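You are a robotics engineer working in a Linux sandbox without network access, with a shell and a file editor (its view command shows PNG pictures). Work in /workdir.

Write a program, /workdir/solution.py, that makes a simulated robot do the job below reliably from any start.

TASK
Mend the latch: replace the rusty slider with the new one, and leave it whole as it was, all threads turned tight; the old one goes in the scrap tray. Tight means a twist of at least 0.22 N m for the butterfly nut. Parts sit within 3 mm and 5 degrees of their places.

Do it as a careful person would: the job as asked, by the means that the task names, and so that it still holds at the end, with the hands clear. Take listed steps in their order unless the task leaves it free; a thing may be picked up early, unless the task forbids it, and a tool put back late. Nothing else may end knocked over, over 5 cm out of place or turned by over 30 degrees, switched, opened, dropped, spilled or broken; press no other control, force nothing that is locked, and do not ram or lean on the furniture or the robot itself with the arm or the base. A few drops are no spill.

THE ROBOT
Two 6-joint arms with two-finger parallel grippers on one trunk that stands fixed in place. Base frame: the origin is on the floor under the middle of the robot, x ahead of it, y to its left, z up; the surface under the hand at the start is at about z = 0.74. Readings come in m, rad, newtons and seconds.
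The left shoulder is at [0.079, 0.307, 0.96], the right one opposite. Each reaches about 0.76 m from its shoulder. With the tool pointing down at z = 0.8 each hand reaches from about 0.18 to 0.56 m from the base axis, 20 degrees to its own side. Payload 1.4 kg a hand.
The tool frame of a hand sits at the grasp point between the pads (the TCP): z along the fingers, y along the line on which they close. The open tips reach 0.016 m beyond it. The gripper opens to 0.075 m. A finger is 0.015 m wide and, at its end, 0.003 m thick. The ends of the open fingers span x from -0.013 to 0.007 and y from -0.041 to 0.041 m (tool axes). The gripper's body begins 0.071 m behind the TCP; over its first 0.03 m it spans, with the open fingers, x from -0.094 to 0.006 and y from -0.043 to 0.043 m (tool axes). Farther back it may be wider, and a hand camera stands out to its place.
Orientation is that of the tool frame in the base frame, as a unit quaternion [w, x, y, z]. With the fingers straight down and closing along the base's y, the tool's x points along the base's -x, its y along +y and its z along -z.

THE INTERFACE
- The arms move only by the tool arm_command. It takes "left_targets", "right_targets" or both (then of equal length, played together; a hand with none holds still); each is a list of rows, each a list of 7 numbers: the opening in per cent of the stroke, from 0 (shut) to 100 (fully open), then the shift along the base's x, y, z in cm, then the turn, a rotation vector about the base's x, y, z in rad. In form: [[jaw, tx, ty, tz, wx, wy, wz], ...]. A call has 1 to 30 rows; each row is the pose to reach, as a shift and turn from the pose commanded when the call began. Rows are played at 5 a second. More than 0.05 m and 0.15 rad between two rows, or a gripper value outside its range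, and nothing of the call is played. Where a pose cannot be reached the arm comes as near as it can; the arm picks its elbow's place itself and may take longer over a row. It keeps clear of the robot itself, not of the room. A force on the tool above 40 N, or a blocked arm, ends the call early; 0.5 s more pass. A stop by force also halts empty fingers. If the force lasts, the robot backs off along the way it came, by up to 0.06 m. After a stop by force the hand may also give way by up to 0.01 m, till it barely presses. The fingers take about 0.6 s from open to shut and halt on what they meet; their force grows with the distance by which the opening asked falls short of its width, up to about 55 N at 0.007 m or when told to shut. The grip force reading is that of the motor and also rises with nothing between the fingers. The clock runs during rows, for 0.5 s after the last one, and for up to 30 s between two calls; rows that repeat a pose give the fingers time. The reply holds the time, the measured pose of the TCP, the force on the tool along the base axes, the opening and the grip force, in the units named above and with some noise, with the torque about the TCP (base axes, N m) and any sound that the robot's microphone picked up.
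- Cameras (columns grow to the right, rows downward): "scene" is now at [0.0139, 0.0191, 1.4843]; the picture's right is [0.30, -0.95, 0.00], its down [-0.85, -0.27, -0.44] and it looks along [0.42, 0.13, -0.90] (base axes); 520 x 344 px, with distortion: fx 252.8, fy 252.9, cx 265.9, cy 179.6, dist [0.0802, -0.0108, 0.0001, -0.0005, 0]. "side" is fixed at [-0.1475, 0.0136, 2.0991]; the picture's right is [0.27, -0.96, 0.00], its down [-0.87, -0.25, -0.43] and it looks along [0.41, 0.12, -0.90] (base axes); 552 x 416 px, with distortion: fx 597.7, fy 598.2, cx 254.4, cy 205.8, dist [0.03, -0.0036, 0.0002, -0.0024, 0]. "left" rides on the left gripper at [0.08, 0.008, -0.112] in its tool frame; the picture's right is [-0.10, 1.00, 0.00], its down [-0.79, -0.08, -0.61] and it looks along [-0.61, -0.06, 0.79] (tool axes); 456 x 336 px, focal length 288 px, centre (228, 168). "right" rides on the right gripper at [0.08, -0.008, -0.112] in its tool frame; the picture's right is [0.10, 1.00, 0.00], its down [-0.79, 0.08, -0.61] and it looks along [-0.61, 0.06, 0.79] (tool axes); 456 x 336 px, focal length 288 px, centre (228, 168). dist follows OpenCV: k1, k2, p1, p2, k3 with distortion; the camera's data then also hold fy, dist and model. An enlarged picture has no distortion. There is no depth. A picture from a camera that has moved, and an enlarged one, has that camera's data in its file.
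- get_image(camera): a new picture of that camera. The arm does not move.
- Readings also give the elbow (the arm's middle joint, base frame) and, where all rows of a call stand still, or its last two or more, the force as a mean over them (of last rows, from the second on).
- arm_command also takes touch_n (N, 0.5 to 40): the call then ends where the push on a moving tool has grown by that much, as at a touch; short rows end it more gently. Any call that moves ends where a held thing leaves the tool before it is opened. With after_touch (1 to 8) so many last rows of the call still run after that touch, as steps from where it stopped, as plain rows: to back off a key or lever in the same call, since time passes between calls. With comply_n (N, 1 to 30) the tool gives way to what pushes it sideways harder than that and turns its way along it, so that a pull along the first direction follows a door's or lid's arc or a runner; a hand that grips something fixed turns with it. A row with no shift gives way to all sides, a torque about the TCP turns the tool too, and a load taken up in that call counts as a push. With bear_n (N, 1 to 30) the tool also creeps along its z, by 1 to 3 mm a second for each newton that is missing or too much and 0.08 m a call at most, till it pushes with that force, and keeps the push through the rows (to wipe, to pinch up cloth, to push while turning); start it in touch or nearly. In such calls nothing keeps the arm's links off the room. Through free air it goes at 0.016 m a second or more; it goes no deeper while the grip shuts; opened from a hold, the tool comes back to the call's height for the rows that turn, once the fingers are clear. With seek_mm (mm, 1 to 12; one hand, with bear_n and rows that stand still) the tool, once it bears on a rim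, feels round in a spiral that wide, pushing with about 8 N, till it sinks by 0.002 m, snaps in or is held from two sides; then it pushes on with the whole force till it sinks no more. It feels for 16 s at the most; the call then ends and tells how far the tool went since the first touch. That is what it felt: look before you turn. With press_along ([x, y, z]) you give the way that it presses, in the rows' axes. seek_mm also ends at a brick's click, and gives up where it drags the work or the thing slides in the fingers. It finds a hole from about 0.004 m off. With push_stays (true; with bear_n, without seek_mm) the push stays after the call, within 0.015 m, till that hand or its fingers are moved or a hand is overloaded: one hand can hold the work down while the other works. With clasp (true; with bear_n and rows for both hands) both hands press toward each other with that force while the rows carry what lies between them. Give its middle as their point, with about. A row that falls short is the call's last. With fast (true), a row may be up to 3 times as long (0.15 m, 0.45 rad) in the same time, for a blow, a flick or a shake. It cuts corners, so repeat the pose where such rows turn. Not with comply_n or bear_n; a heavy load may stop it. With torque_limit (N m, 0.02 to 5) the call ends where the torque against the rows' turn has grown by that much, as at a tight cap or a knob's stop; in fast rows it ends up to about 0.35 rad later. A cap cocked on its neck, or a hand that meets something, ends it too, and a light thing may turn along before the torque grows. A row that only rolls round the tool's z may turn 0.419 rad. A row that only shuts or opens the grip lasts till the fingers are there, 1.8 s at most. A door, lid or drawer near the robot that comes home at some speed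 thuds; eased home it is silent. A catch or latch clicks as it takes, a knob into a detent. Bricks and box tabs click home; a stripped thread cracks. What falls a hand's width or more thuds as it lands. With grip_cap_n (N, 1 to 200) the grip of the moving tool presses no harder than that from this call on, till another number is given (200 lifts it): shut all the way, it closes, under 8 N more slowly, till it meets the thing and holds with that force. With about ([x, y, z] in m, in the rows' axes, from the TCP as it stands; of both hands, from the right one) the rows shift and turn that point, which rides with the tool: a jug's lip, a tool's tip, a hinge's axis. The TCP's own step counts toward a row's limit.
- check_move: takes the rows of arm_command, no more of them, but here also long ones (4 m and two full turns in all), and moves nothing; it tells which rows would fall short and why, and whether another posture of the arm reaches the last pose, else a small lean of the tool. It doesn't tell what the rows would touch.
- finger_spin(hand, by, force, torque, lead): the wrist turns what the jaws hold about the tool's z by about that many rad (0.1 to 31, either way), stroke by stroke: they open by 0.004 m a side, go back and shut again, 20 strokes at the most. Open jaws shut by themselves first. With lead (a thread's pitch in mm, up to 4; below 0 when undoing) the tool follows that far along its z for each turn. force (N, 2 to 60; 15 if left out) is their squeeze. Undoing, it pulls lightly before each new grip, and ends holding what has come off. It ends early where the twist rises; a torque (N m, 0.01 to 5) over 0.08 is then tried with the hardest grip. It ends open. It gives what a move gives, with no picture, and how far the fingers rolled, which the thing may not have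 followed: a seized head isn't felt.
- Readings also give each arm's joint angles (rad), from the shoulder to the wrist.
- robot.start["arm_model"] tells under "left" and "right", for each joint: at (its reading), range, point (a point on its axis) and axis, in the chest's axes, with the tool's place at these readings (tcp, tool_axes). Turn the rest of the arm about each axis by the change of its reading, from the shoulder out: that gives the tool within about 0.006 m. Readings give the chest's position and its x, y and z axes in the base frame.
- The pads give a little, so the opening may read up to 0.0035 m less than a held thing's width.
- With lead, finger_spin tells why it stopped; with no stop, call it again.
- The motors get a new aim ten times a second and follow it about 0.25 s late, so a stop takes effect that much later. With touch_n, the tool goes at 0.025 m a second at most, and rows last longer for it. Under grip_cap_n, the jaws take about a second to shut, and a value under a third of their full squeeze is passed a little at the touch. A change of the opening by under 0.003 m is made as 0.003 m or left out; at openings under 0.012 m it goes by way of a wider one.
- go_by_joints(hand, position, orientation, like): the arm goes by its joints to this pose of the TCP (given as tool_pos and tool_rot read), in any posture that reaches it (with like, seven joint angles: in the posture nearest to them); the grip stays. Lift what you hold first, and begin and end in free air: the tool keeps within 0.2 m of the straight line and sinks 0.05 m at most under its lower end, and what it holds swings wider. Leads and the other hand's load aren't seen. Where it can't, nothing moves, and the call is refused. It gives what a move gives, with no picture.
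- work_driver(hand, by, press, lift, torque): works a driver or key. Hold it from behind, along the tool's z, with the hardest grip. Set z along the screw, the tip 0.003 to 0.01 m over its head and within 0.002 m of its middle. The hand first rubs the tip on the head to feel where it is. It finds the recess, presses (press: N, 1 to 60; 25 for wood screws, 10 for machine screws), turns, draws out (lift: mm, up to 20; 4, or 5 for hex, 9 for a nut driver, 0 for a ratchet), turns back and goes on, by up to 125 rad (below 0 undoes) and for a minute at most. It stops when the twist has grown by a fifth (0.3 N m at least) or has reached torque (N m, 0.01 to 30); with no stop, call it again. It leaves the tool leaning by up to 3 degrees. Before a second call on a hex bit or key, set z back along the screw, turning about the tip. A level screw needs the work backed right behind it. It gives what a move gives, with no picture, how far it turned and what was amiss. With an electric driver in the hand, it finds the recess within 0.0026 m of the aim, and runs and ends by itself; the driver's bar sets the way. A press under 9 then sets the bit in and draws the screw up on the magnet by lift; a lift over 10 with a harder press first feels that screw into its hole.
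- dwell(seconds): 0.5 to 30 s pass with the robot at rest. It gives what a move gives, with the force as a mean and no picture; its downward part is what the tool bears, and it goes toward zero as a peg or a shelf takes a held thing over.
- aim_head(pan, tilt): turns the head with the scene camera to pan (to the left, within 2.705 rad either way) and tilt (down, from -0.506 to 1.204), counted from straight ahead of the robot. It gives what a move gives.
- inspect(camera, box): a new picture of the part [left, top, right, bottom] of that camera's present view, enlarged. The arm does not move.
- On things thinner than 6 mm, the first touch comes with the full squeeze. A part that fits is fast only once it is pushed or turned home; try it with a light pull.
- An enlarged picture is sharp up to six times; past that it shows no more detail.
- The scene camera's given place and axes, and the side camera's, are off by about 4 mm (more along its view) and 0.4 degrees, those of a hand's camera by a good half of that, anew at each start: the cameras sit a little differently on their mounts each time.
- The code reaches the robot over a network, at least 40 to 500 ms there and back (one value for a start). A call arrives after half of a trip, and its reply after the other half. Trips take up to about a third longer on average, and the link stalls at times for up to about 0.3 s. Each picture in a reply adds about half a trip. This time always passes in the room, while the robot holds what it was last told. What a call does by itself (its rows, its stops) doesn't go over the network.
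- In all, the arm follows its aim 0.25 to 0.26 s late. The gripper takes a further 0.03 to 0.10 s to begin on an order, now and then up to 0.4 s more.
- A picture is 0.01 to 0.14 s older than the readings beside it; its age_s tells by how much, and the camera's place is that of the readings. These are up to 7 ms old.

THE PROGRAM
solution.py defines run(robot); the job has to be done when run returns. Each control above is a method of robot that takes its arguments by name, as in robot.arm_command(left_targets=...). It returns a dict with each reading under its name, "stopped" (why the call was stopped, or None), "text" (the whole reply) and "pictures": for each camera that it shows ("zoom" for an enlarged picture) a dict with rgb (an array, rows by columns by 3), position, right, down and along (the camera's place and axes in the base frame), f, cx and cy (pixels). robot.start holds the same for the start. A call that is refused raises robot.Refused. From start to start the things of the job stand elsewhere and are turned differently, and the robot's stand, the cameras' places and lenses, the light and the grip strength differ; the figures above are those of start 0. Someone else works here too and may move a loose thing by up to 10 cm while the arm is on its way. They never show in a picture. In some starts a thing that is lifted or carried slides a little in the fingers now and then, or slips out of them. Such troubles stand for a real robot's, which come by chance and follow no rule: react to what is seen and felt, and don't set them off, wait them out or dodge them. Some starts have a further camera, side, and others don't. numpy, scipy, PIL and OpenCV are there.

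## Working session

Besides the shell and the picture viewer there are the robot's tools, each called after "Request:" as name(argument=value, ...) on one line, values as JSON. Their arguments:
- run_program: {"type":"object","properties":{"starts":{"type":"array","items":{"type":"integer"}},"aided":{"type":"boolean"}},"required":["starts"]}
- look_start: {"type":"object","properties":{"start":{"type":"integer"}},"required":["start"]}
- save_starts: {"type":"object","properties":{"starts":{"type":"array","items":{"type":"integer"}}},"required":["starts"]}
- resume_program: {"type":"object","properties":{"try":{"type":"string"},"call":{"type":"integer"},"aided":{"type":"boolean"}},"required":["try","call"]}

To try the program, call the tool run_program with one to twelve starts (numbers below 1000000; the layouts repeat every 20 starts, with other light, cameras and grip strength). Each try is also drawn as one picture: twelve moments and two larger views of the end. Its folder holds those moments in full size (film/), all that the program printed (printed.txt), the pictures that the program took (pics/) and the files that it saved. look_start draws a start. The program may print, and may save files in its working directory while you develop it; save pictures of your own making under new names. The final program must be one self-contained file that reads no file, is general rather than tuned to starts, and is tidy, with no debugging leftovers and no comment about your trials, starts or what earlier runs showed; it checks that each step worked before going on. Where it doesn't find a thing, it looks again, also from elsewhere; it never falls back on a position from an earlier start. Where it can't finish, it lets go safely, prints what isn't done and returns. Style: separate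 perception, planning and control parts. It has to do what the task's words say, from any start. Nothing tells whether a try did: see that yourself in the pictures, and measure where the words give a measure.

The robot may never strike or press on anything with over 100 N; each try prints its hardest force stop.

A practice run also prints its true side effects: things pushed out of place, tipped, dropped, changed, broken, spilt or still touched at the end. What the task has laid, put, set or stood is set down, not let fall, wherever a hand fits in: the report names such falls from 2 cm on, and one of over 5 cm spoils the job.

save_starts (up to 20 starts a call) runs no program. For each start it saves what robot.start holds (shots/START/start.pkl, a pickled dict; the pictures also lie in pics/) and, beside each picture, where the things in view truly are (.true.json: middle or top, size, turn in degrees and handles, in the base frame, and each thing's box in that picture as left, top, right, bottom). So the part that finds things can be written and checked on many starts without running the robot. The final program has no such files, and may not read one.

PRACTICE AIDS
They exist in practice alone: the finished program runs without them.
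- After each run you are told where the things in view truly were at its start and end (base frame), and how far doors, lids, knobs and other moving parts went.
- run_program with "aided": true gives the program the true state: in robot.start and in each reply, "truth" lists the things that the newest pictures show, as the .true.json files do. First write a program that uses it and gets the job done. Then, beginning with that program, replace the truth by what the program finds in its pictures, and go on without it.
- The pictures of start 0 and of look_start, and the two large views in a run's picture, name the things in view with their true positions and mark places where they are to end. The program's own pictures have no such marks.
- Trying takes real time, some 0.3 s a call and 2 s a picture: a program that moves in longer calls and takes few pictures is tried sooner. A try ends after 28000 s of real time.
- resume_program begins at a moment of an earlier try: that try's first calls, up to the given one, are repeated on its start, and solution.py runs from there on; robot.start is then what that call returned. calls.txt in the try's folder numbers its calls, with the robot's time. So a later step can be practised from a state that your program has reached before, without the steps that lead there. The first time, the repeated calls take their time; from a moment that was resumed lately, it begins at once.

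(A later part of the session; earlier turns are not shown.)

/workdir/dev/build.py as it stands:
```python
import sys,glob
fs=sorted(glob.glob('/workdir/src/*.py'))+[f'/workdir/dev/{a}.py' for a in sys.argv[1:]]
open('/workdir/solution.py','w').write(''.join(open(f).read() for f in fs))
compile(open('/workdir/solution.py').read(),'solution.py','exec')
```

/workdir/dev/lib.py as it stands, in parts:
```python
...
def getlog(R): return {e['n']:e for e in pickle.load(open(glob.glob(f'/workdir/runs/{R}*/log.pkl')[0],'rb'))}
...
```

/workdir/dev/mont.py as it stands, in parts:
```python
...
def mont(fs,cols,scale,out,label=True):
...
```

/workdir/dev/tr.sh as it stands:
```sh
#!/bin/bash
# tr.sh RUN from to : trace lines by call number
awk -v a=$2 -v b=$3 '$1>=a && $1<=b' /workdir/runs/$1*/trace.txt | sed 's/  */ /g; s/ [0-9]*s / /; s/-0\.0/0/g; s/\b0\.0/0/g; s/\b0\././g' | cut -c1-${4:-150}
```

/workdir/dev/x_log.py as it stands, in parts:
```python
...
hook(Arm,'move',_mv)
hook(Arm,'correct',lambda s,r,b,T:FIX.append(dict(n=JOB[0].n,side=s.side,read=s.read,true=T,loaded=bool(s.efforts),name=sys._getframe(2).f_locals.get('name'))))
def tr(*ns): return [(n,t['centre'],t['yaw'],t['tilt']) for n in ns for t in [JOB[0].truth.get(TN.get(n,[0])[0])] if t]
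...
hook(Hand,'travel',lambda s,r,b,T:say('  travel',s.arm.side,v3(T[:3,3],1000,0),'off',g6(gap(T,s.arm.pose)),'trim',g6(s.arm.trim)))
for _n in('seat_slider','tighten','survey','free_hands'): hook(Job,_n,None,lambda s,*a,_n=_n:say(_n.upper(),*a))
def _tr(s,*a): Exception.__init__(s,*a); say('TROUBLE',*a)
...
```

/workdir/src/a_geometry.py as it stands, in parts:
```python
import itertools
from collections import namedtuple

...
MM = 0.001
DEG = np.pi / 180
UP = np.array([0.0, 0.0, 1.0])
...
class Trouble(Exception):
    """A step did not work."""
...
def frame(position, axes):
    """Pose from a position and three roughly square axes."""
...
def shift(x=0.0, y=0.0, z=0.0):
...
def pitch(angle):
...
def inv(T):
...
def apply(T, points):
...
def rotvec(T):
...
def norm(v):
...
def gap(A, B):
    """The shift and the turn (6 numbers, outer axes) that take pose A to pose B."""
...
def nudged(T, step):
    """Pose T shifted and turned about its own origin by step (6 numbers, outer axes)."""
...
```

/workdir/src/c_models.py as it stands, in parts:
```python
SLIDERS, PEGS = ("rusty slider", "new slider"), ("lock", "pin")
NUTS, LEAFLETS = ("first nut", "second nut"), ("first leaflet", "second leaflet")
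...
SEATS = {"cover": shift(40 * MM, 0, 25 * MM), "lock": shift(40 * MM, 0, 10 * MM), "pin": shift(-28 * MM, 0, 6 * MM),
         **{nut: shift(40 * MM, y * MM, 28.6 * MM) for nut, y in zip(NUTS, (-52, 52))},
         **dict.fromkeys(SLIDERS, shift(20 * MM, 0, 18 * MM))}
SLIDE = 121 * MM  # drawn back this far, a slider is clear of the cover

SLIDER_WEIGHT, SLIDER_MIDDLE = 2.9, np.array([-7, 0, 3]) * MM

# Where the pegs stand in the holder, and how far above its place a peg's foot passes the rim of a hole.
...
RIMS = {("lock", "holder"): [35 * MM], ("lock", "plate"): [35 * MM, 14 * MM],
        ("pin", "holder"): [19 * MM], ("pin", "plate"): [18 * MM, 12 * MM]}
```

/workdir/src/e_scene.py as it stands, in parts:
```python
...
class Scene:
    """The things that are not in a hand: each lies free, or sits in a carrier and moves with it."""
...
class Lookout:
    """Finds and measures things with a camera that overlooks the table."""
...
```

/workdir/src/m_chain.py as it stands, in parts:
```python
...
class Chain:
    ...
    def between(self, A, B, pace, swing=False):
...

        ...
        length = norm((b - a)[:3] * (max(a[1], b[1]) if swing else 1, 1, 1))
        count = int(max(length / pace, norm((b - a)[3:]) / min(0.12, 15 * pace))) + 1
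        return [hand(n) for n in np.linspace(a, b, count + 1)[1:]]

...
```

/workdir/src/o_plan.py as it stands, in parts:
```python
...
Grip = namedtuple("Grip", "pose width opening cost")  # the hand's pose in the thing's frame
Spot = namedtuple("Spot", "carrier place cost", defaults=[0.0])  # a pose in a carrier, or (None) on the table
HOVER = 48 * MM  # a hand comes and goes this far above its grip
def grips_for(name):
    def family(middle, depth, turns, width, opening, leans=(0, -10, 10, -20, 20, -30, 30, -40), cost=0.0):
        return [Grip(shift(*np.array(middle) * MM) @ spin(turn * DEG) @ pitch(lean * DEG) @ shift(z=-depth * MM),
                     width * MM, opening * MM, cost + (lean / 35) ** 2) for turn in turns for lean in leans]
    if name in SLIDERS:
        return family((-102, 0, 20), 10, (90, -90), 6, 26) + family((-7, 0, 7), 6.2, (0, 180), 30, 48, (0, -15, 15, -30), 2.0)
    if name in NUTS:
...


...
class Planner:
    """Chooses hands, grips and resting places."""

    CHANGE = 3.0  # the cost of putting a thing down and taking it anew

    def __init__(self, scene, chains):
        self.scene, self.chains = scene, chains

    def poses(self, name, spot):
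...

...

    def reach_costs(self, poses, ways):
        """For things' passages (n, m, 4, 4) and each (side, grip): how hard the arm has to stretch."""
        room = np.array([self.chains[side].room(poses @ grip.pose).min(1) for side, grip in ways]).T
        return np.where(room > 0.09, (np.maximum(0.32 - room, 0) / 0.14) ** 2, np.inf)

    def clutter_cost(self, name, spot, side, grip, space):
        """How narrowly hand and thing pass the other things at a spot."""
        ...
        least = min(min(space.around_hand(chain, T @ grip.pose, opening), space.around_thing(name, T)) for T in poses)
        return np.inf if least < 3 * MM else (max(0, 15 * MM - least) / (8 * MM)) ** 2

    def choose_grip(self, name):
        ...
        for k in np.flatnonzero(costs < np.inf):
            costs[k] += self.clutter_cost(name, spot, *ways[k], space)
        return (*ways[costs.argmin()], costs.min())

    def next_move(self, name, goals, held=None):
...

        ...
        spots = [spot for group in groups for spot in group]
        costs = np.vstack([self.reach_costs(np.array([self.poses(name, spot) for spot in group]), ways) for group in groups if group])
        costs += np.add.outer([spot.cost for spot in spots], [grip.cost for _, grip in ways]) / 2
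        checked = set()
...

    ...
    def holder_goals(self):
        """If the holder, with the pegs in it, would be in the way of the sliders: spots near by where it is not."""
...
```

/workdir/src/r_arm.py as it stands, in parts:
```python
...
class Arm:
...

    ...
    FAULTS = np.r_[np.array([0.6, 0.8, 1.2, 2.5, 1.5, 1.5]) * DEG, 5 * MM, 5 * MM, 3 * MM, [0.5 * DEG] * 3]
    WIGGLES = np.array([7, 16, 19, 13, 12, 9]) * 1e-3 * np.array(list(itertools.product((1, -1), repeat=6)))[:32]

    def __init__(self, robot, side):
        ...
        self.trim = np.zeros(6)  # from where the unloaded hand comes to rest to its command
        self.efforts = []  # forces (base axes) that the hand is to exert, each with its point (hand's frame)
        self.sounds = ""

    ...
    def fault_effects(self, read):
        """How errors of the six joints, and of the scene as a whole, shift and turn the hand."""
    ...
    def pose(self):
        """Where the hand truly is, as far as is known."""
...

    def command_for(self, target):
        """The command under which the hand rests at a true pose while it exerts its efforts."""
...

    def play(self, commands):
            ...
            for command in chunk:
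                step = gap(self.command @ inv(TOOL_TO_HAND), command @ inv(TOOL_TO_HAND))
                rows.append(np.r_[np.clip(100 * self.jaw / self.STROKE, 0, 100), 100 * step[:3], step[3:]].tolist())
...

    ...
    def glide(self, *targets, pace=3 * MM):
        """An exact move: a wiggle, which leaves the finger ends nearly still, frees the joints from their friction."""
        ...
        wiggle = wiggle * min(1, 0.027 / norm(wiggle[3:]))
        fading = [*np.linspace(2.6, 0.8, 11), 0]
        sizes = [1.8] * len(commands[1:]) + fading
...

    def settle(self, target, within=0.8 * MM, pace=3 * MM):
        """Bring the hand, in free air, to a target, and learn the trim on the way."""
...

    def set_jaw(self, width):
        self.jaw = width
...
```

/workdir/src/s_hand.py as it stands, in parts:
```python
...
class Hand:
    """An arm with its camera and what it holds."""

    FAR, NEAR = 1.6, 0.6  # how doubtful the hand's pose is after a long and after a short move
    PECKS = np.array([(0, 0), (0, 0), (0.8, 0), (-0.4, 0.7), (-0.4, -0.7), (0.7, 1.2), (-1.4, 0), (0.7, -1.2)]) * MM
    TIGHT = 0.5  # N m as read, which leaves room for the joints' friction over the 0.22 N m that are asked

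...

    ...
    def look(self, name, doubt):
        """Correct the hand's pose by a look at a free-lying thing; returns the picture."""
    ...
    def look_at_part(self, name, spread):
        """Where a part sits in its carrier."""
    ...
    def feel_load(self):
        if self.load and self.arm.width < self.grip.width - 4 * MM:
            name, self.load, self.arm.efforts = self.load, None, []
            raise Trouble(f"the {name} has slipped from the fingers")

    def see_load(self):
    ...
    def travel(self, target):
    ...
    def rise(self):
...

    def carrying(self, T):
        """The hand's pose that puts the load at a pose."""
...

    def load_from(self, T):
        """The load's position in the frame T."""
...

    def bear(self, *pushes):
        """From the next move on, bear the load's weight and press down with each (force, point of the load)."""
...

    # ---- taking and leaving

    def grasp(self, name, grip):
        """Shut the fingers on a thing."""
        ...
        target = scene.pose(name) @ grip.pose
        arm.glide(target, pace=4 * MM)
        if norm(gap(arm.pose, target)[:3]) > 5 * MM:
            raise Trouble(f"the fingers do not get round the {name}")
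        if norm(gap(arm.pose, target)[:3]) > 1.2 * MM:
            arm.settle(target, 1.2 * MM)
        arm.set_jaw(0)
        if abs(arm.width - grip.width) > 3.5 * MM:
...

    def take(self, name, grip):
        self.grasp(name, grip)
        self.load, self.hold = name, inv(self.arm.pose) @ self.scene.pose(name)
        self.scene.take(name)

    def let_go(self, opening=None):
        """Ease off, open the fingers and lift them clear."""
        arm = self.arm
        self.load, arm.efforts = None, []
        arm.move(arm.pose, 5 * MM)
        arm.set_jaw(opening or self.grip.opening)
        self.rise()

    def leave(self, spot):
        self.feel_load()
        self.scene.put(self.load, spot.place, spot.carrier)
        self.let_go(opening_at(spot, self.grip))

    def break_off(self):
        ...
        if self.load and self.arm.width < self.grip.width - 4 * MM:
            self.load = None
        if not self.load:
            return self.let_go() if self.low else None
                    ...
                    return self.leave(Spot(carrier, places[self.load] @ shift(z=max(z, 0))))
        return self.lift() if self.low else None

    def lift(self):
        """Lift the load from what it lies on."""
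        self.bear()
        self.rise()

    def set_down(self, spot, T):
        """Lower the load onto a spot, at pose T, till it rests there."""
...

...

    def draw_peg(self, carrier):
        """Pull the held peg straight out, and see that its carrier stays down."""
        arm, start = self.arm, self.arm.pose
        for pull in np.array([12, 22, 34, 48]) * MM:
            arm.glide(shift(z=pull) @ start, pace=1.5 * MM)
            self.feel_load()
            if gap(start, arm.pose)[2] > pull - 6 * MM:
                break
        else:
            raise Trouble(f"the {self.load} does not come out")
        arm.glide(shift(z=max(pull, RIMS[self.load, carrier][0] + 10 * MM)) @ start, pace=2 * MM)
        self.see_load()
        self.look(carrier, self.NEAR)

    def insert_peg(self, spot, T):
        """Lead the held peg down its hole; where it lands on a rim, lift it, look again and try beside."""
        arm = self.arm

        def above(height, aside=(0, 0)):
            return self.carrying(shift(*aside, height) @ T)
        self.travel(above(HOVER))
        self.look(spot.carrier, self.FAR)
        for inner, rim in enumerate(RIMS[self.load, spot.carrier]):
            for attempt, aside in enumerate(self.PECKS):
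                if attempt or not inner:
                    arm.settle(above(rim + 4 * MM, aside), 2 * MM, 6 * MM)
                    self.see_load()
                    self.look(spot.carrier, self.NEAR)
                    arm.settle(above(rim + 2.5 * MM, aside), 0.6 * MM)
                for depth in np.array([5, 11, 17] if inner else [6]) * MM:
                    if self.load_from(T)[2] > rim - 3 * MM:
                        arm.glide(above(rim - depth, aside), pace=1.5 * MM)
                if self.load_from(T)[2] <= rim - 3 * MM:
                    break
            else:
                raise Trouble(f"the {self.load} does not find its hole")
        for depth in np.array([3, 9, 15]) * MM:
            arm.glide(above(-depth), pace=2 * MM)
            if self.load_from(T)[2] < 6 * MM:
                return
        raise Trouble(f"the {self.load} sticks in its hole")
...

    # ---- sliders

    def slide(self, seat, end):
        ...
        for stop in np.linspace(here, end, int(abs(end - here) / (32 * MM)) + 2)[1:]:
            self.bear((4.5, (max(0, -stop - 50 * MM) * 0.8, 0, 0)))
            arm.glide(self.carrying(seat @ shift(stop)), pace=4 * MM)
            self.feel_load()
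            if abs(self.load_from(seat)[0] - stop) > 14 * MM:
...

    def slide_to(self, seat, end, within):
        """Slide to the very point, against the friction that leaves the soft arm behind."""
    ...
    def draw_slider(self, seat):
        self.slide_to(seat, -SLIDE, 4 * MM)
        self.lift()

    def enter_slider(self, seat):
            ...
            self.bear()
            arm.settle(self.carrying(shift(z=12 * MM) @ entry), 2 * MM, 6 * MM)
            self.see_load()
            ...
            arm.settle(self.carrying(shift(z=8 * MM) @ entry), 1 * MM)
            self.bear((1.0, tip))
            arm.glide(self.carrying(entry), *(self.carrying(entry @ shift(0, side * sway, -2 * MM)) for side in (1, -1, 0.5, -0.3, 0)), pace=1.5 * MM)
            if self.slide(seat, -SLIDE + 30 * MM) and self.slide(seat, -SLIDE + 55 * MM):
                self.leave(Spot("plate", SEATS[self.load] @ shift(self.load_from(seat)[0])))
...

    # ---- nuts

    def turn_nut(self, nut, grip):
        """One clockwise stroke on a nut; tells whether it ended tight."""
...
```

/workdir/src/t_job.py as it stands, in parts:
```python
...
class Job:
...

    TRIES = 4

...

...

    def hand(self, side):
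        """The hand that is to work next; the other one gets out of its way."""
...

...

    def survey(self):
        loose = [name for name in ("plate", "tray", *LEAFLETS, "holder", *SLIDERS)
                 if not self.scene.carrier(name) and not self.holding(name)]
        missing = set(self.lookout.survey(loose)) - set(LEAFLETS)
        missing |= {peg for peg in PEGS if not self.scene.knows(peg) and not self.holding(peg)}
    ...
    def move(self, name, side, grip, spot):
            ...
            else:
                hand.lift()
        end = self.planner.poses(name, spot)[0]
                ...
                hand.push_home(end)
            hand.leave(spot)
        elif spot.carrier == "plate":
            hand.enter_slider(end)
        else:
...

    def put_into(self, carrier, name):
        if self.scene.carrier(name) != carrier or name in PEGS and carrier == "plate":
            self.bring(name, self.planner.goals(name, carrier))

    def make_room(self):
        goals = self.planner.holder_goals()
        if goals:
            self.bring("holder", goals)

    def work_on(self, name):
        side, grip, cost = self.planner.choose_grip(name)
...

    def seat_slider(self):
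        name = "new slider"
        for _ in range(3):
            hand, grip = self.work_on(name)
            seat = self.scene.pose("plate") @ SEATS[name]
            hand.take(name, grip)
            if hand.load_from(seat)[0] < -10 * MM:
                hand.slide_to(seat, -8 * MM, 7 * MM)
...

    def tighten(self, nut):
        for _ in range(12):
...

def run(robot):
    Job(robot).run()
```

```bash
cd /workdir && python3 - <<'E'
import re
def sub(f,a,b):
    s=open(f).read(); assert s.count(a)==1,(f,a[:50],s.count(a)); open(f,'w').write(s.replace(a,b))
def between(f,a,b,new):
    s=open(f).read(); i=s.index(a); j=s.index(b,i) if b else len(s); open(f,'w').write(s[:i]+new+s[j:])
open('dev/ed.py','w').write('''def sub(f,a,b):
    f='/workdir/'+f; s=open(f).read(); assert s.count(a)==1,(f,a[:50],s.count(a)); open(f,'w').write(s.replace(a,b))
def between(f,a,b,new):
    f='/workdir/'+f; s=open(f).read(); i=s.index(a); j=s.index(b,i) if b else len(s); open(f,'w').write(s[:i]+new+s[j:])
''')
f='src/r_arm.py'
sub(f,'''        self.efforts = []  # forces (base axes) that the hand is to exert, each with its point (hand's frame)
''','''        self.burden = (0.0, np.zeros(3))  # the weight that the hand bears, and its point in the hand's frame
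''')
sub(f,'''    WIGGLES =''','''    MOST_TRIM = np.array([6 * MM] * 3 + [1.2 * DEG] * 3)
    WIGGLES =''')
between(f,'    def command_for','                step = gap','''    def give(self, T, force, point):
        """How far beyond pose T the hand has to aim to push upward with a force at a point of its frame."""
        jacobian = self.chain.jacobian(T)
        return jacobian @ (jacobian.T @ np.r_[UP, np.cross(T[:3, :3] @ point, UP)] * force / self.STIFFNESS)

    def command_for(self, target):
        """The command under which the hand, with its burden, rests at a true pose."""
        aim = target
        for _ in range(3):
            aim = nudged(target, -self.fault_effects(aim) @ self.faults)
        return nudged(aim, self.trim + self.give(aim, *self.burden))

    def play(self, commands):
        self.sounds = ""
        for last in range(len(commands), 0, -25)[::-1]:
            rows, chunk = [], commands[max(0, last - 25):last]
            for command in chunk:
''')
sub(f,"fading = [*np.linspace(2.6, 0.8, 11), 0]","fading = [*2.7 * 0.86 ** np.arange(15), 0]")
between(f,'    def settle','    def set_jaw','''    def settle(self, target, within, pace=3 * MM):
        """Bring the hand, in free air, to a target, and learn the trim on the way."""
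        for _ in range(3):
            self.glide(target, pace=pace)
            miss = gap(self.pose, target)
            size = norm(miss[:3] * (1, 1, 0.4))
            self.trim = np.clip(self.trim + miss * (0.7 if size > 2.5 * MM else 0.35), -self.MOST_TRIM, self.MOST_TRIM)
            if size < within:
                return
        if size > 4 * MM:
            self.trim = np.zeros(6)
            raise Trouble(f"something is in the {self.side} hand's way")

''')
sub('src/m_chain.py',"min(0.12, 15 * pace)","min(0.12, 5 * pace)")
sub('src/c_models.py',"SLIDER_WEIGHT, SLIDER_MIDDLE = 2.9, np.array([-7, 0, 3]) * MM\n",
'''# The weight (N) of each thing that is carried, and where it acts.
WEIGHTS = {"lock": (1.5, UP * 32 * MM), "pin": (0.15, UP * 25 * MM), "holder": (0.8, UP * 20 * MM),
           **dict.fromkeys(SLIDERS, (2.9, np.array([-7, 0, 3]) * MM))}
''')
f='src/o_plan.py'
sub(f,'''        return [Grip(shift(*np.array(middle) * MM) @ spin''','''        return [Grip(shift(*(middle + UP * abs(lean) / 12) * MM) @ spin''')
sub(f,"family((-102, 0, 20), 10,","family((-102, 0, 23), 10,")
f='src/s_hand.py'
sub(f,'''    PECKS = np.array([(0, 0), (0, 0), (0.8, 0), (-0.4, 0.7), (-0.4, -0.7), (0.7, 1.2), (-1.4, 0), (0.7, -1.2)]) * MM
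''','')
sub(f,'''            name, self.load, self.arm.efforts = self.load, None, []
''','''            name = self.load
            self.unload()
''')
between(f,'    def carrying','    def load_from','''    def carrying(self, T, press=0.0, point=(0, 0, 0)):
        """The hand's aim that puts the load at a pose, where it presses down with a force at a point of its own."""
        hand = T @ inv(self.hold)
        return nudged(hand, self.arm.give(hand, -press, apply(self.hold, point)))

''')
between(f,'    def bear','    # ---- taking','''    def bear(self):
        """From the next move on, bear the load's weight."""
        weight, point = WEIGHTS[self.load]
        self.arm.burden = (weight, apply(self.hold, point))

    def unload(self):
        self.load, self.arm.burden = None, (0.0, np.zeros(3))

''')
between(f,'''        arm.glide(target, pace=4 * MM)
        if norm''','        arm.set_jaw(0)','''        arm.glide(target, pace=4 * MM)
        if norm(gap(arm.pose, target)[:2]) > 1.5 * MM:
            arm.glide(shift(*gap(arm.pose, target)[:2] / 2) @ target)
        if norm(gap(arm.pose, target)[:3]) > 6 * MM:
            raise Trouble(f"the fingers do not get round the {name}")
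''')
between(f,'    def take','    def leave','''    def take(self, name, grip):
        """Grasp a thing; shutting, the fingers bring it to their middle and square it with their faces."""
        self.grasp(name, grip)
        off = inv(self.arm.pose) @ self.scene.pose(name) @ grip.pose
        self.load, self.hold = name, shift(off[0, 3], 0, off[2, 3]) @ pitch(rotvec(off)[1]) @ inv(grip.pose)
        self.scene.take(name)
        self.bear()

    def let_go(self, opening=None):
        """Ease off, open the fingers and lift them clear."""
        arm = self.arm
        self.unload()
        arm.move(arm.pose, 5 * MM)
        arm.set_jaw(opening or self.grip.opening)
        self.rise()

''')
sub(f,'''            self.load = None
        if not self.load:''','''            self.unload()
        if not self.load:''')
between(f,'        return self.lift() if self.low','    def set_down','''        return self.rise() if self.low else None

''')
between(f,'    def draw_peg','    # ---- sliders','''    def draw_peg(self, carrier):
        """Pull the held peg straight out, and see that its carrier stays down."""
        arm, start = self.arm, self.arm.pose
        for pull in np.array([12, 22, 34, 48]) * MM:
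            arm.glide(shift(z=pull) @ start, pace=1.5 * MM)
            self.feel_load()
            if gap(start, arm.pose)[2] > pull / 2:
                break
        else:
            raise Trouble(f"the {self.load} does not come out")
        arm.glide(shift(z=max(pull, RIMS[self.load, carrier][0] + 10 * MM)) @ start, pace=2 * MM)
        self.see_load()
        self.look(carrier, self.NEAR)

    def pass_rim(self, T, rim, press):
        """Rest the peg's foot lightly on a rim and circle outward till it sinks in; tells whether it did."""
        self.feel_load()
        for inner, outer in np.array([(0, 0.1), (0.6, 1.9), (1.9, 3.2)]) * MM:
            radii = np.arange(inner, outer, 0.1 * MM)
            asides = [*(radii * np.exp(1j * radii / (0.16 * MM))), 0]
            self.arm.glide(*[self.carrying(shift(z=rim) @ T)] * (inner == 0),
                           *(self.carrying(shift(aside.real, aside.imag, rim - 0.5 * MM) @ T, press) for aside in asides),
                           self.carrying(shift(z=rim - 5 * MM) @ T, press), pace=2 * MM)
            if self.load_from(T)[2] < rim - 3.5 * MM:
                return True
        return False

    def insert_peg(self, spot, T):
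        """Lead the held peg down its hole; where it stays on a rim, lift it, look again and try anew."""
        arm = self.arm
        self.travel(self.carrying(shift(z=HOVER) @ T))
        self.look(spot.carrier, self.FAR)
        for inner, rim in enumerate(RIMS[self.load, spot.carrier]):
            for attempt in range(4):
                if attempt or not inner:
                    arm.settle(self.carrying(shift(z=rim + 5 * MM) @ T), 2 * MM, 6 * MM)
                    self.see_load()
                    self.look(spot.carrier, self.NEAR)
                    arm.settle(self.carrying(shift(z=rim + 3.5 * MM) @ T), 1 * MM)
                if self.pass_rim(T, rim, 2.5 + attempt if inner else 1.2):
                    break
            else:
                raise Trouble(f"the {self.load} does not find its hole")
        for press in (1, 3, 5):
            arm.glide(self.carrying(T), self.carrying(T, press), pace=2 * MM)
            if self.load_from(T)[2] < 6 * MM:
                return
        raise Trouble(f"the {self.load} sticks in its hole")

    def push_home(self, T):
        """Press the held peg till it snaps in, and try it with a light pull."""
        arm = self.arm
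        home = shift(z=-self.load_from(T)[2]) @ arm.pose @ self.hold
        for force in (8, 13, 18, 23, 27):
            arm.glide(self.carrying(home, force), pace=4 * MM)
            if "snap" in arm.sounds or force > 25:
                arm.glide(self.carrying(home), pace=6 * MM)
                rest = self.load_from(T)[2]
                arm.glide(self.carrying(home, -2))
                if self.load_from(T)[2] - rest < 2.5 * MM:
                    return
        raise Trouble(f"the {self.load} does not snap in")

''')
sub(f,'''            self.bear((4.5, (max(0, -stop - 50 * MM) * 0.8, 0, 0)))
            arm.glide(self.carrying(seat @ shift(stop)), pace=4 * MM)
''','''            arm.glide(self.carrying(seat @ shift(stop), 4.5, (max(0, -stop - 50 * MM) * 0.8, 0, 0)), pace=4 * MM)
''')
sub(f,'''        self.slide_to(seat, -SLIDE, 4 * MM)
        self.lift()''','''        self.slide_to(seat, -SLIDE, 4 * MM)
        self.rise()''')
sub(f,'''            self.bear()
            arm.settle(self.carrying(shift(z=12''','''            arm.settle(self.carrying(shift(z=12''')
sub(f,'''            self.bear((1.0, tip))
            arm.glide(self.carrying(entry), *(self.carrying(entry @ shift(0, side * sway, -2 * MM)) for side in (1, -1, 0.5, -0.3, 0)), pace=1.5 * MM)
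''','''            swaying = [entry] + [entry @ shift(0, side * sway, -2 * MM) for side in (1, -1, 0.5, -0.3, 0)]
            arm.glide(*(self.carrying(T, 1.0, tip) for T in swaying), pace=1.5 * MM)
''')
f='src/t_job.py'
sub(f,"hand.lift()","hand.rise()")
between(f,'    def seat_slider','    def tighten','''    def seat_slider(self):
        name = "new slider"
        hand, grip = self.work_on(name)
        hand.take(name, grip)
        hand.seat_slider(self.scene.pose("plate") @ SEATS[name])

''')
sub('src/s_hand.py','''    # ---- nuts
''','''    def seat_slider(self, seat):
        """Slide the held slider to its place; the shut fingers tell where it is."""
        if self.load_from(seat)[0] < -10 * MM:
            self.slide_to(seat, -8 * MM, 7 * MM)
        for _ in range(4):
            self.look("plate", self.NEAR)
            if abs(self.load_from(seat)[0]) < 0.7 * MM:
                return self.leave(Spot("plate", SEATS[self.load]))
            self.slide_to(seat, 0, 0.5 * MM)
        raise Trouble(f"the {self.load} does not come to its place")

    # ---- nuts
''')
E
dev/tr.sh 021_start54 189 236 110;  dev/tr.sh 021_start54 278 310 110
```

```text
189 fit locate plate q0.60 w0.58 n1197 [.4 -.3 .6][0 0 .2]
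189 fit measure rusty slider q0.56 w0.55 n241 [.3 -.2 -.1][0 0 0]
189 MOVE pin left w15/15/0 plate [-28 0 6] 0
190 travel left [361 571 832] off [.7 -1.4 6.1][.8 -.5 -.5] trim [.5 .5 1.2][0 -.1 .2]
191 fit locate holder q0.54 w0.42 n365 [-2.4 2.5 .5][-.8 .1 .1]
192 settle z63 off [-2.0 0 .1][-.1 .2 .2] F [1 0 0] w31.8 
193 fit locate holder q0.52 w0.42 n347 [.2 .3 .2][-.2 -.1 -.1]
194 grasp z44 off [-.2 -.3 -.4][.1 .2 0] F [-2 -3 0] w31.8 
196 draw_peg z56 off [-.3 -.5 -.3][-.1 -.1 0] F [-2 -2 0] w13.8 
197 draw_peg z73 off [.9 -.5 -.4][.1 0 0] F [-3 -3 -0] w13.8 
198 fit in_fingers pin q0.36 w0.19 n66 [1.0 0 -.2][-.1 -1.4 0]
199 fit locate holder q0.55 w0.47 n206 [.3 -.8 -.7][.2 0 -.2]
200 travel left [327 333 817] off [.7 -2.8 2.7][-.8 -.5 .6] trim [1.5 .5 1.2][.1 -.2 .1]
201 fit locate plate q0.57 w0.57 n1237 [2.9 -3.5 -.1][.2 -.5 .1]
202 settle z51 off [-.1 0 -.1][0 0 -.1] F [2 -1 -1] w14.1 
203 fit in_fingers pin q0.49 w0.33 n67 [-.3 0 .5][.2 -.3 0]
204 fit locate plate q0.53 w0.47 n1018 [.2 .8 .4][-.3 0 .1]
205 settle z49 off [-1.2 .5 -.9][-.1 .1 .1] F [-3 -0 0] w13.8 
206 settle z49 off [1.3 .1 -.2][.2 -.1 .1] F [-1 -0 -0] w14.1 
207 settle z49 off [.1 .1 0][.1 -.1 0] F [-0 0 -1] w14.1 
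208 insert_peg z41 off [3.2 .4 6.5][.4 -.2 0] F [1 -1 6] w13.8 
209 settle z51 off [-.7 -.3 -.3][-.2 0 -.1] F [0 0 -0] w13.8 
210 fit in_fingers pin q0.45 w0.30 n66 [-.3 .1 .3][0 -.4 0]
211 fit locate plate q0.55 w0.48 n1027 [0 .5 0][0 0 .1]
212 settle z49 off [1.8 -.6 .7][0 -.1 .1] F [1 -0 -0] w13.8 
213 settle z49 off [-1.3 .4 .4][-.1 .1 -.1] F [-1 0 -0] w13.8 
214 settle z49 off [1.2 .8 1.1][.1 -.1 .2] F [-2 -1 0] w13.8 
215 settle z49 off [-1.0 .3 -1.3][.2 .1 -.2] F [1 0 -1] w13.8 
216 insert_peg z41 off [-.4 .2 2.0][.2 .1 .3] F [-1 -1 2] w13.8 
217 insert_peg z36 off [-.9 .5 1.0][.1 0 .1] F [0 -1 1] w13.8 
218 insert_peg z26 off [-.8 .5 7.8][.6 .1 .1] F [-3 -2 9] w13.8 
219 !! arm_command ['heard: snap']
219 push_home z29 off [-.9 -1.4 .1][-.6 -.1 .2] F [-2 -0 9] w13.8 heard: snap
220 push_home z29 off [-.2 -.3 1.5][.1 -.1 0] F [-1 0 -0] w13.8 
221 push_home z29 off [.3 .1 1.8][.1 .1 .2] F [0 0 -1] w13.8 
224 MOVED [('pin', [.326, .332, .786], -108.0, 1)]
224 TIGHTEN first nut
225 travel left [255 284 827] off [4.1 .3 .4][.4 -1.0 -.6] trim [1.6 -.1 1.5][0 -.1 .1]
226 fit locate plate q0.59 w0.57 n2018 [-2.1 -.2 -.4][.1 .2 .1]
227 settle z55 off [.4 .5 -.6][-.1 -.1 .1] F [-1 0 0] w54.9 
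228 fit locate plate q0.56 w0.55 n1518 [-.2 -.5 -.4][0 -.3 -.2]
229 grasp z39 off [.8 -.5 1.2][0 .1 .2] F [1 1 -0] w54.9 
230 settle z39 off [-.2 -.1 1.0][.1 .2 0] F [2 -0 -2] w54.9 
232 nut yaw -21.4 off [-.3 -.4 .2][.1 .3 1.6] F [0 4 0] M .20 w36.9 
233 nut yaw -24.3 off [-.1 -.3 .2][0 .3 2.3] F [1 1 0] M .20 w36.9 
234 nut yaw -27.3 off [0 -.4 .2][0 .4 2.6] F [2 -1 -0] M .21 w36.9 
235 nut yaw -30.8 off [-.1 -.7 .3][.2 .5 2.6] F [3 0 -1] M .23 w36.9 
236 nut yaw -34.0 off [-.1 -.7 .2][.2 .4 2.8] F [2 -0 -0] M .24 w36.9 
278 fit locate plate q0.63 w0.61 n1039 [.8 -4.6 .5][-1.6 -.1 -.5]
279 settle z87 off [-2.1 .3 -1.7][-.3 .5 .3] F [2 -2 -2] w22.8 
280 settle z87 off [-.7 1.4 -.4][.1 -.1 -.1] F [-1 -0 -1] w22.8 
281 fit in_fingers lock q0.60 w0.56 n235 [.1 0 0][.1 -.2 0]
282 fit locate plate q0.62 w0.59 n1002 [.1 .6 0][0 -.1 .2]
283 settle z86 off [-.9 .4 -.6][.3 0 -.3] F [-0 1 -2] w22.8 
284 settle z86 off [.8 .3 .7][.1 0 0] F [-2 0 -1] w22.8 
285 settle z86 off [-.5 -.5 1.5][-.1 0 -.2] F [-1 -0 -1] w22.8 
286 settle z86 off [-.1 -.2 -.6][0 -.2 0] F [2 -1 -2] w22.8 
287 insert_peg z77 off [1.3 .5 3.8][.1 -.1 .1] F [-2 0 1] w22.8 
288 settle z87 off [1.0 .5 .3][-.1 .2 .4] F [1 0 0] w22.8 
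289 fit in_fingers lock q0.60 w0.55 n235 [.1 0 -.1][.1 0 0]
290 fit locate plate q0.63 w0.60 n1009 [0 0 .1][0 0 0]
291 settle z86 off [.1 -.3 .1][0 0 .2] F [1 0 -1] w22.8 
292 insert_peg z77 off [-1.1 -1.0 -.4][-.3 0 -.2] F [1 1 -2] w22.8 
294 insert_peg z57 off [-.8 -.7 -.9][-.1 .1 0] F [1 -1 -2] w22.8 
295 insert_peg z45 off [-.9 -.7 2.5][-.1 .2 -.2] F [-0 0 2] w22.8 
296 push_home z48 off [-1.8 -1.6 -1.5][-.3 .4 -.2] F [-1 0 5] w22.8 
297 push_home z48 off [-2.3 -1.1 -2.0][-.4 .4 -.3] F [1 0 10] w22.8 
298 !! arm_command ['heard: snap']
298 push_home z48 off [-2.5 -1.7 -3.9][-.6 .6 -.3] F [1 -1 16] w22.8 heard: snap
299 push_home z48 off [-.6 -.8 -1.4][-.1 .2 -.3] F [0 -0 -2] w22.8 
300 push_home z48 off [-.3 -.2 -1.0][-.1 .1 -.2] F [-0 0 -3] w22.8 
303 MOVED [('lock', [.307, .27, .817], -108.0, 1)]
303 FREE_HANDS
306 travel left [98 517 990] off [.7 1.2 -3.4][-.2 -.1 -1.0] trim [3.1 -.3 2.6][.1 -.6 -.1]
306 SURVEY
```

```bash
cd /workdir/dev && cat > t.py <<'E'
from lib import *
ims=[]
for s in (40,42,46,48,50,54):
    L=list(getlog(f'021_start{s}').values())
    ims+=[e['pic']['rgb'][...,::-1] for e in (L[-5],L[-4],L[-1])]
mont(ims,6,.62,'/workdir/v/a.png')
E
python3 t.py
```

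```text
(no output)
```

View /workdir/v/a.png

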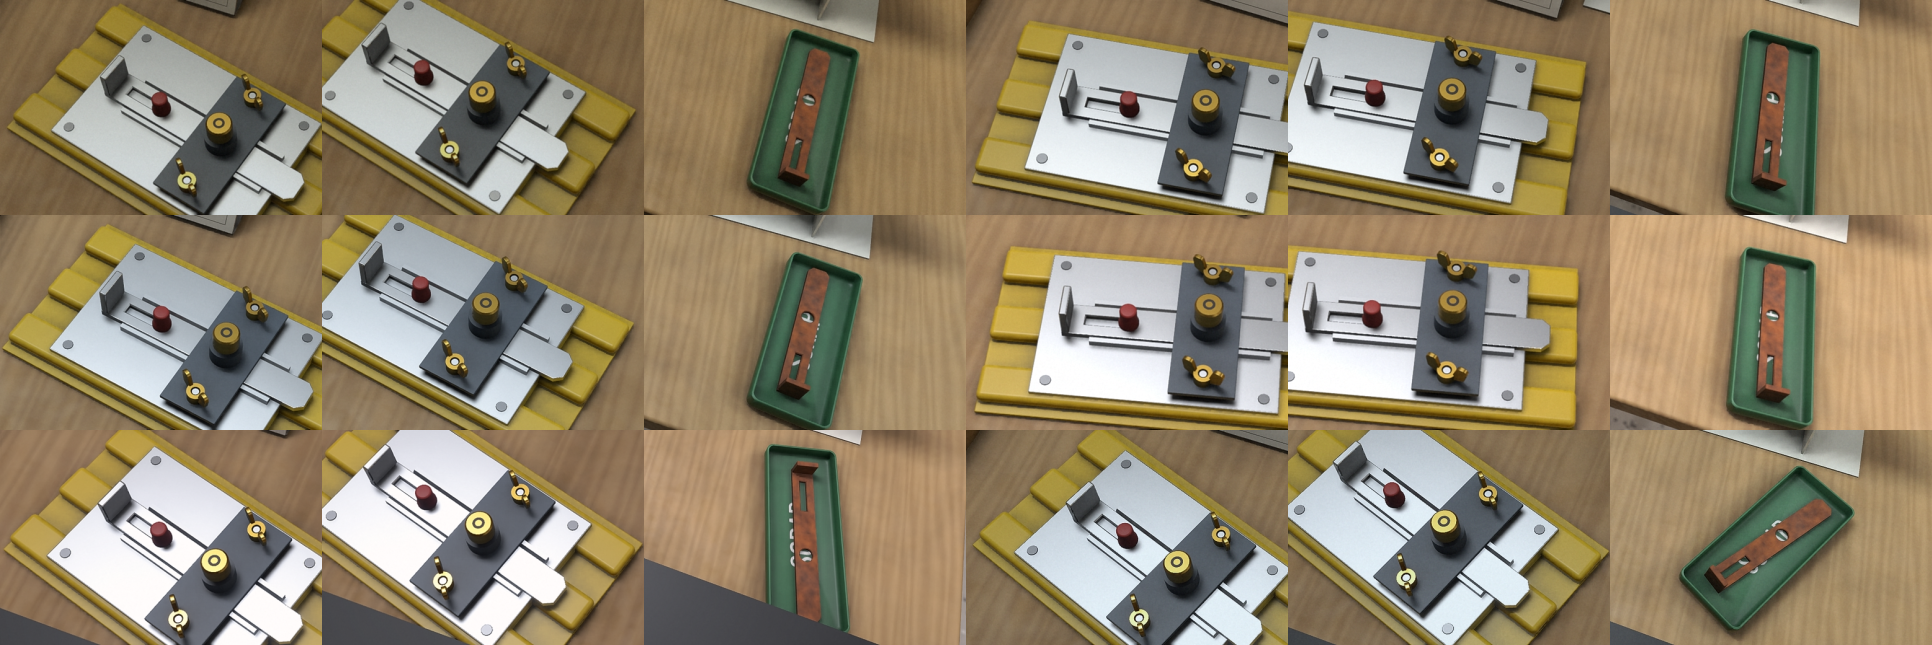

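```bash
cd /workdir/dev && python3 - <<'E'
from ed import *
f='src/o_plan.py'
sub(f,'''    CHANGE = 3.0  # the cost of putting a thing down and taking it anew
''','''    CHANGE = 3.0  # the cost of putting a thing down and taking it anew
    SPARE = 6 * MM  # how far from its resting place a thing may come to lie
''')
sub(f,'''    def reach_costs(self, poses, ways):''','''    def reach_costs(self, poses, ways, spare=0.0):''')
sub(f,'''np.where(room > 0.09,''','''np.where(room > 0.09 + 6 * spare,''')
sub(f,'''side, grip, space):''','''side, grip, space, spare=0.0):''')
sub(f,'''np.inf if least < 3 * MM else''','''np.inf if least < 3 * MM + spare else''')
sub(f,'''        costs = np.vstack([self.reach_costs(np.array([self.poses(name, spot) for spot in group]), ways) for group in groups if group])
''','''        costs = np.vstack([self.reach_costs(np.array([self.poses(name, spot) for spot in group]), ways, spare)
                           for group, spare in zip(groups, (0, 0, self.SPARE)) if group])
''')
sub(f,'''*ways[k], space)
            checked''','''*ways[k], space, self.SPARE * (i > len(goals)))
            checked''')
f='src/t_job.py'
between(f,'    TRIES = 4','    def hand(','''    TRIES = 5

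    def __init__(self, robot):
        self.scene = Scene()
        self.lookout = Lookout(robot, self.scene)
        self.hands = {side: Hand(robot, side, self.scene) for side in ("left", "right")}
        self.planner = Planner(self.scene, {side: hand.arm.chain for side, hand in self.hands.items()})
        self.right = set()  # what has been felt or seen to be right

    def open_steps(self):
        """What is still to do, in its order, as (words, method, arguments)."""
        def step(wanted, words, method, *arguments):
            return [(words, method, arguments)] if wanted else []
        right, carrier = self.right, self.scene.carrier
        swapping = "new slider" not in right
        return (step(swapping and "room" not in right, "making room for the sliders", self.make_room)
                + step(swapping and carrier("lock") != "holder", "taking the lock out", self.put_into, "holder", "lock")
                + step(swapping and carrier("pin") != "holder", "taking the pin out", self.put_into, "holder", "pin")
                + step(carrier("rusty slider") != "tray", "scrapping the rusty slider", self.put_into, "tray", "rusty slider")
                + step(swapping, "fitting the new slider", self.fit_slider)
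                + step("pin" not in right, "fitting the pin", self.fit_peg, "pin")
                + step(NUTS[0] not in right, "tightening the first nut", self.tighten, NUTS[0])
                + step(NUTS[1] not in right, "tightening the second nut", self.tighten, NUTS[1])
                + step("lock" not in right, "fitting the lock", self.fit_peg, "lock")
                + step("all" not in right, "the last look", self.check))

    def run(self):
        failures, sure = Counter(), False
        while self.open_steps() and max(failures.values(), default=0) < self.TRIES:
            words = self.open_steps()[0][0]
            try:
                if not sure:
                    self.survey()
                words, method, arguments = self.open_steps()[0]
                method(*arguments)
                sure = True
            except Trouble as trouble:
                print(f"Trouble in {words}: {trouble}.")
                failures[words] += 1
                sure = False
        self.free_hands()
        undone = [words for words, _, _ in self.open_steps()]
        print(f"Not done: {', '.join(undone)}." if undone else "The latch is mended.")

''')
sub(f,'''    def survey(self):
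''','''    def survey(self):
        self.free_hands()
        self.right.discard("room")
''')
between(f,'    def put_into','    def work_on','''    def put_into(self, carrier, name):
        self.bring(name, self.planner.goals(name, carrier))

    def make_room(self):
        goals = self.planner.holder_goals()
        if goals and not any(hand.load for hand in self.hands.values()):
            self.bring("holder", goals)
        self.right.add("room")

''')
between(f,'    def seat_slider','def run(robot)','''    def fit_slider(self):
        name = "new slider"
        if self.scene.carrier(name) != "plate":
            self.put_into("plate", name)
        hand, grip = self.work_on(name)
        hand.take(name, grip)
        hand.seat_slider(self.scene.pose("plate") @ SEATS[name])
        self.right.add(name)

    def fit_peg(self, name):
        self.put_into("plate", name)
        self.right.add(name)

    def tighten(self, nut):
        for _ in range(12):
            hand, grip = self.work_on(nut)
            if hand.turn_nut(nut, grip):
                return self.right.add(nut)
        raise Trouble(f"the {nut} does not get tight")

    def check(self):
        self.survey()
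        self.right.add("all")


''')
sub(f,'''            hand.leave(spot)
''','''            hand.leave(spot)
            hand.look_at_part(name, [0.5 * MM, 0.5 * MM, 3 * MM] + [0.3 * DEG] * 3)
''')
sub('src/a_geometry.py','import namedtuple','import Counter, namedtuple')
sub('dev/x_log.py',"loaded=bool(s.efforts)","loaded=s.burden[0]")
sub('dev/x_log.py',"'seat_slider','tighten'","'fit_slider','tighten'")
E
python3 plan_t.py 0 2 6 10 13; python3 build.py x_base x_log
```

```text
(4.025038123113556e-09+0.07399223990144406j) [0.  0.  0.2] [[-173.   148. ]
 [-178.    28. ]
 [ -11.8  161.2]
 [-164.2   11.8]
 [ -88.    88. ]
 [-118.   118. ]] [ 60.  299.9   0. ]
0 loc:lw24/0/0r0.33 pin:lw15/0/0r0.35 rus:lw6/90/0>(32,57,50)r0.50 rus:lw6/-90/-20r0.25 new:rw6/90/0>(40,-1,-30)r0.37 new:lw6/90/0r0.32 nut:lw38/90/0=0.0 nut:lw38/90/0=0.0 8s
2 loc:lw24/0/0r0.33 pin:lw15/0/0r0.50 rus:lw6/90/-20>(34,-3,-170)r0.38 rus:rw6/-90/-10r0.31 new:lw6/90/-30r0.12 nut:lw38/90/0=0.0 nut:lw38/90/0=0.0 6s
6 loc:lw24/0/-30r0.38 pin:lw15/0/10r0.26 rus:lw6/90/-10>(34,-6,-90)r0.36 rus:rw6/90/0r0.34 new:rw6/90/0>(42,-6,-40)r0.38 new:lw6/90/-10r0.36 nut:lw38/90/0=0.0 nut:lw38/90/-10=0.1 5s
10 loc:lw24/0/0r0.40 pin:lw15/0/0r0.33 rus:lw6/90/0>(36,71,20)r0.41 rus:lw6/90/-20r0.29 new:lw30/0/15>(32,3,-140)r0.44 new:lw6/90/-10r0.59 nut:lw38/90/20=0.3 nut:lw38/90/0=0.0 7s
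13 loc:lw24/75/10r0.29 pin:lw15/0/0r0.33 !!rusty slider:no hand can  !!new slider:no hand can  nut:lw38/90/0=0.0 nut:lw38/90/0=0.0 5s
```

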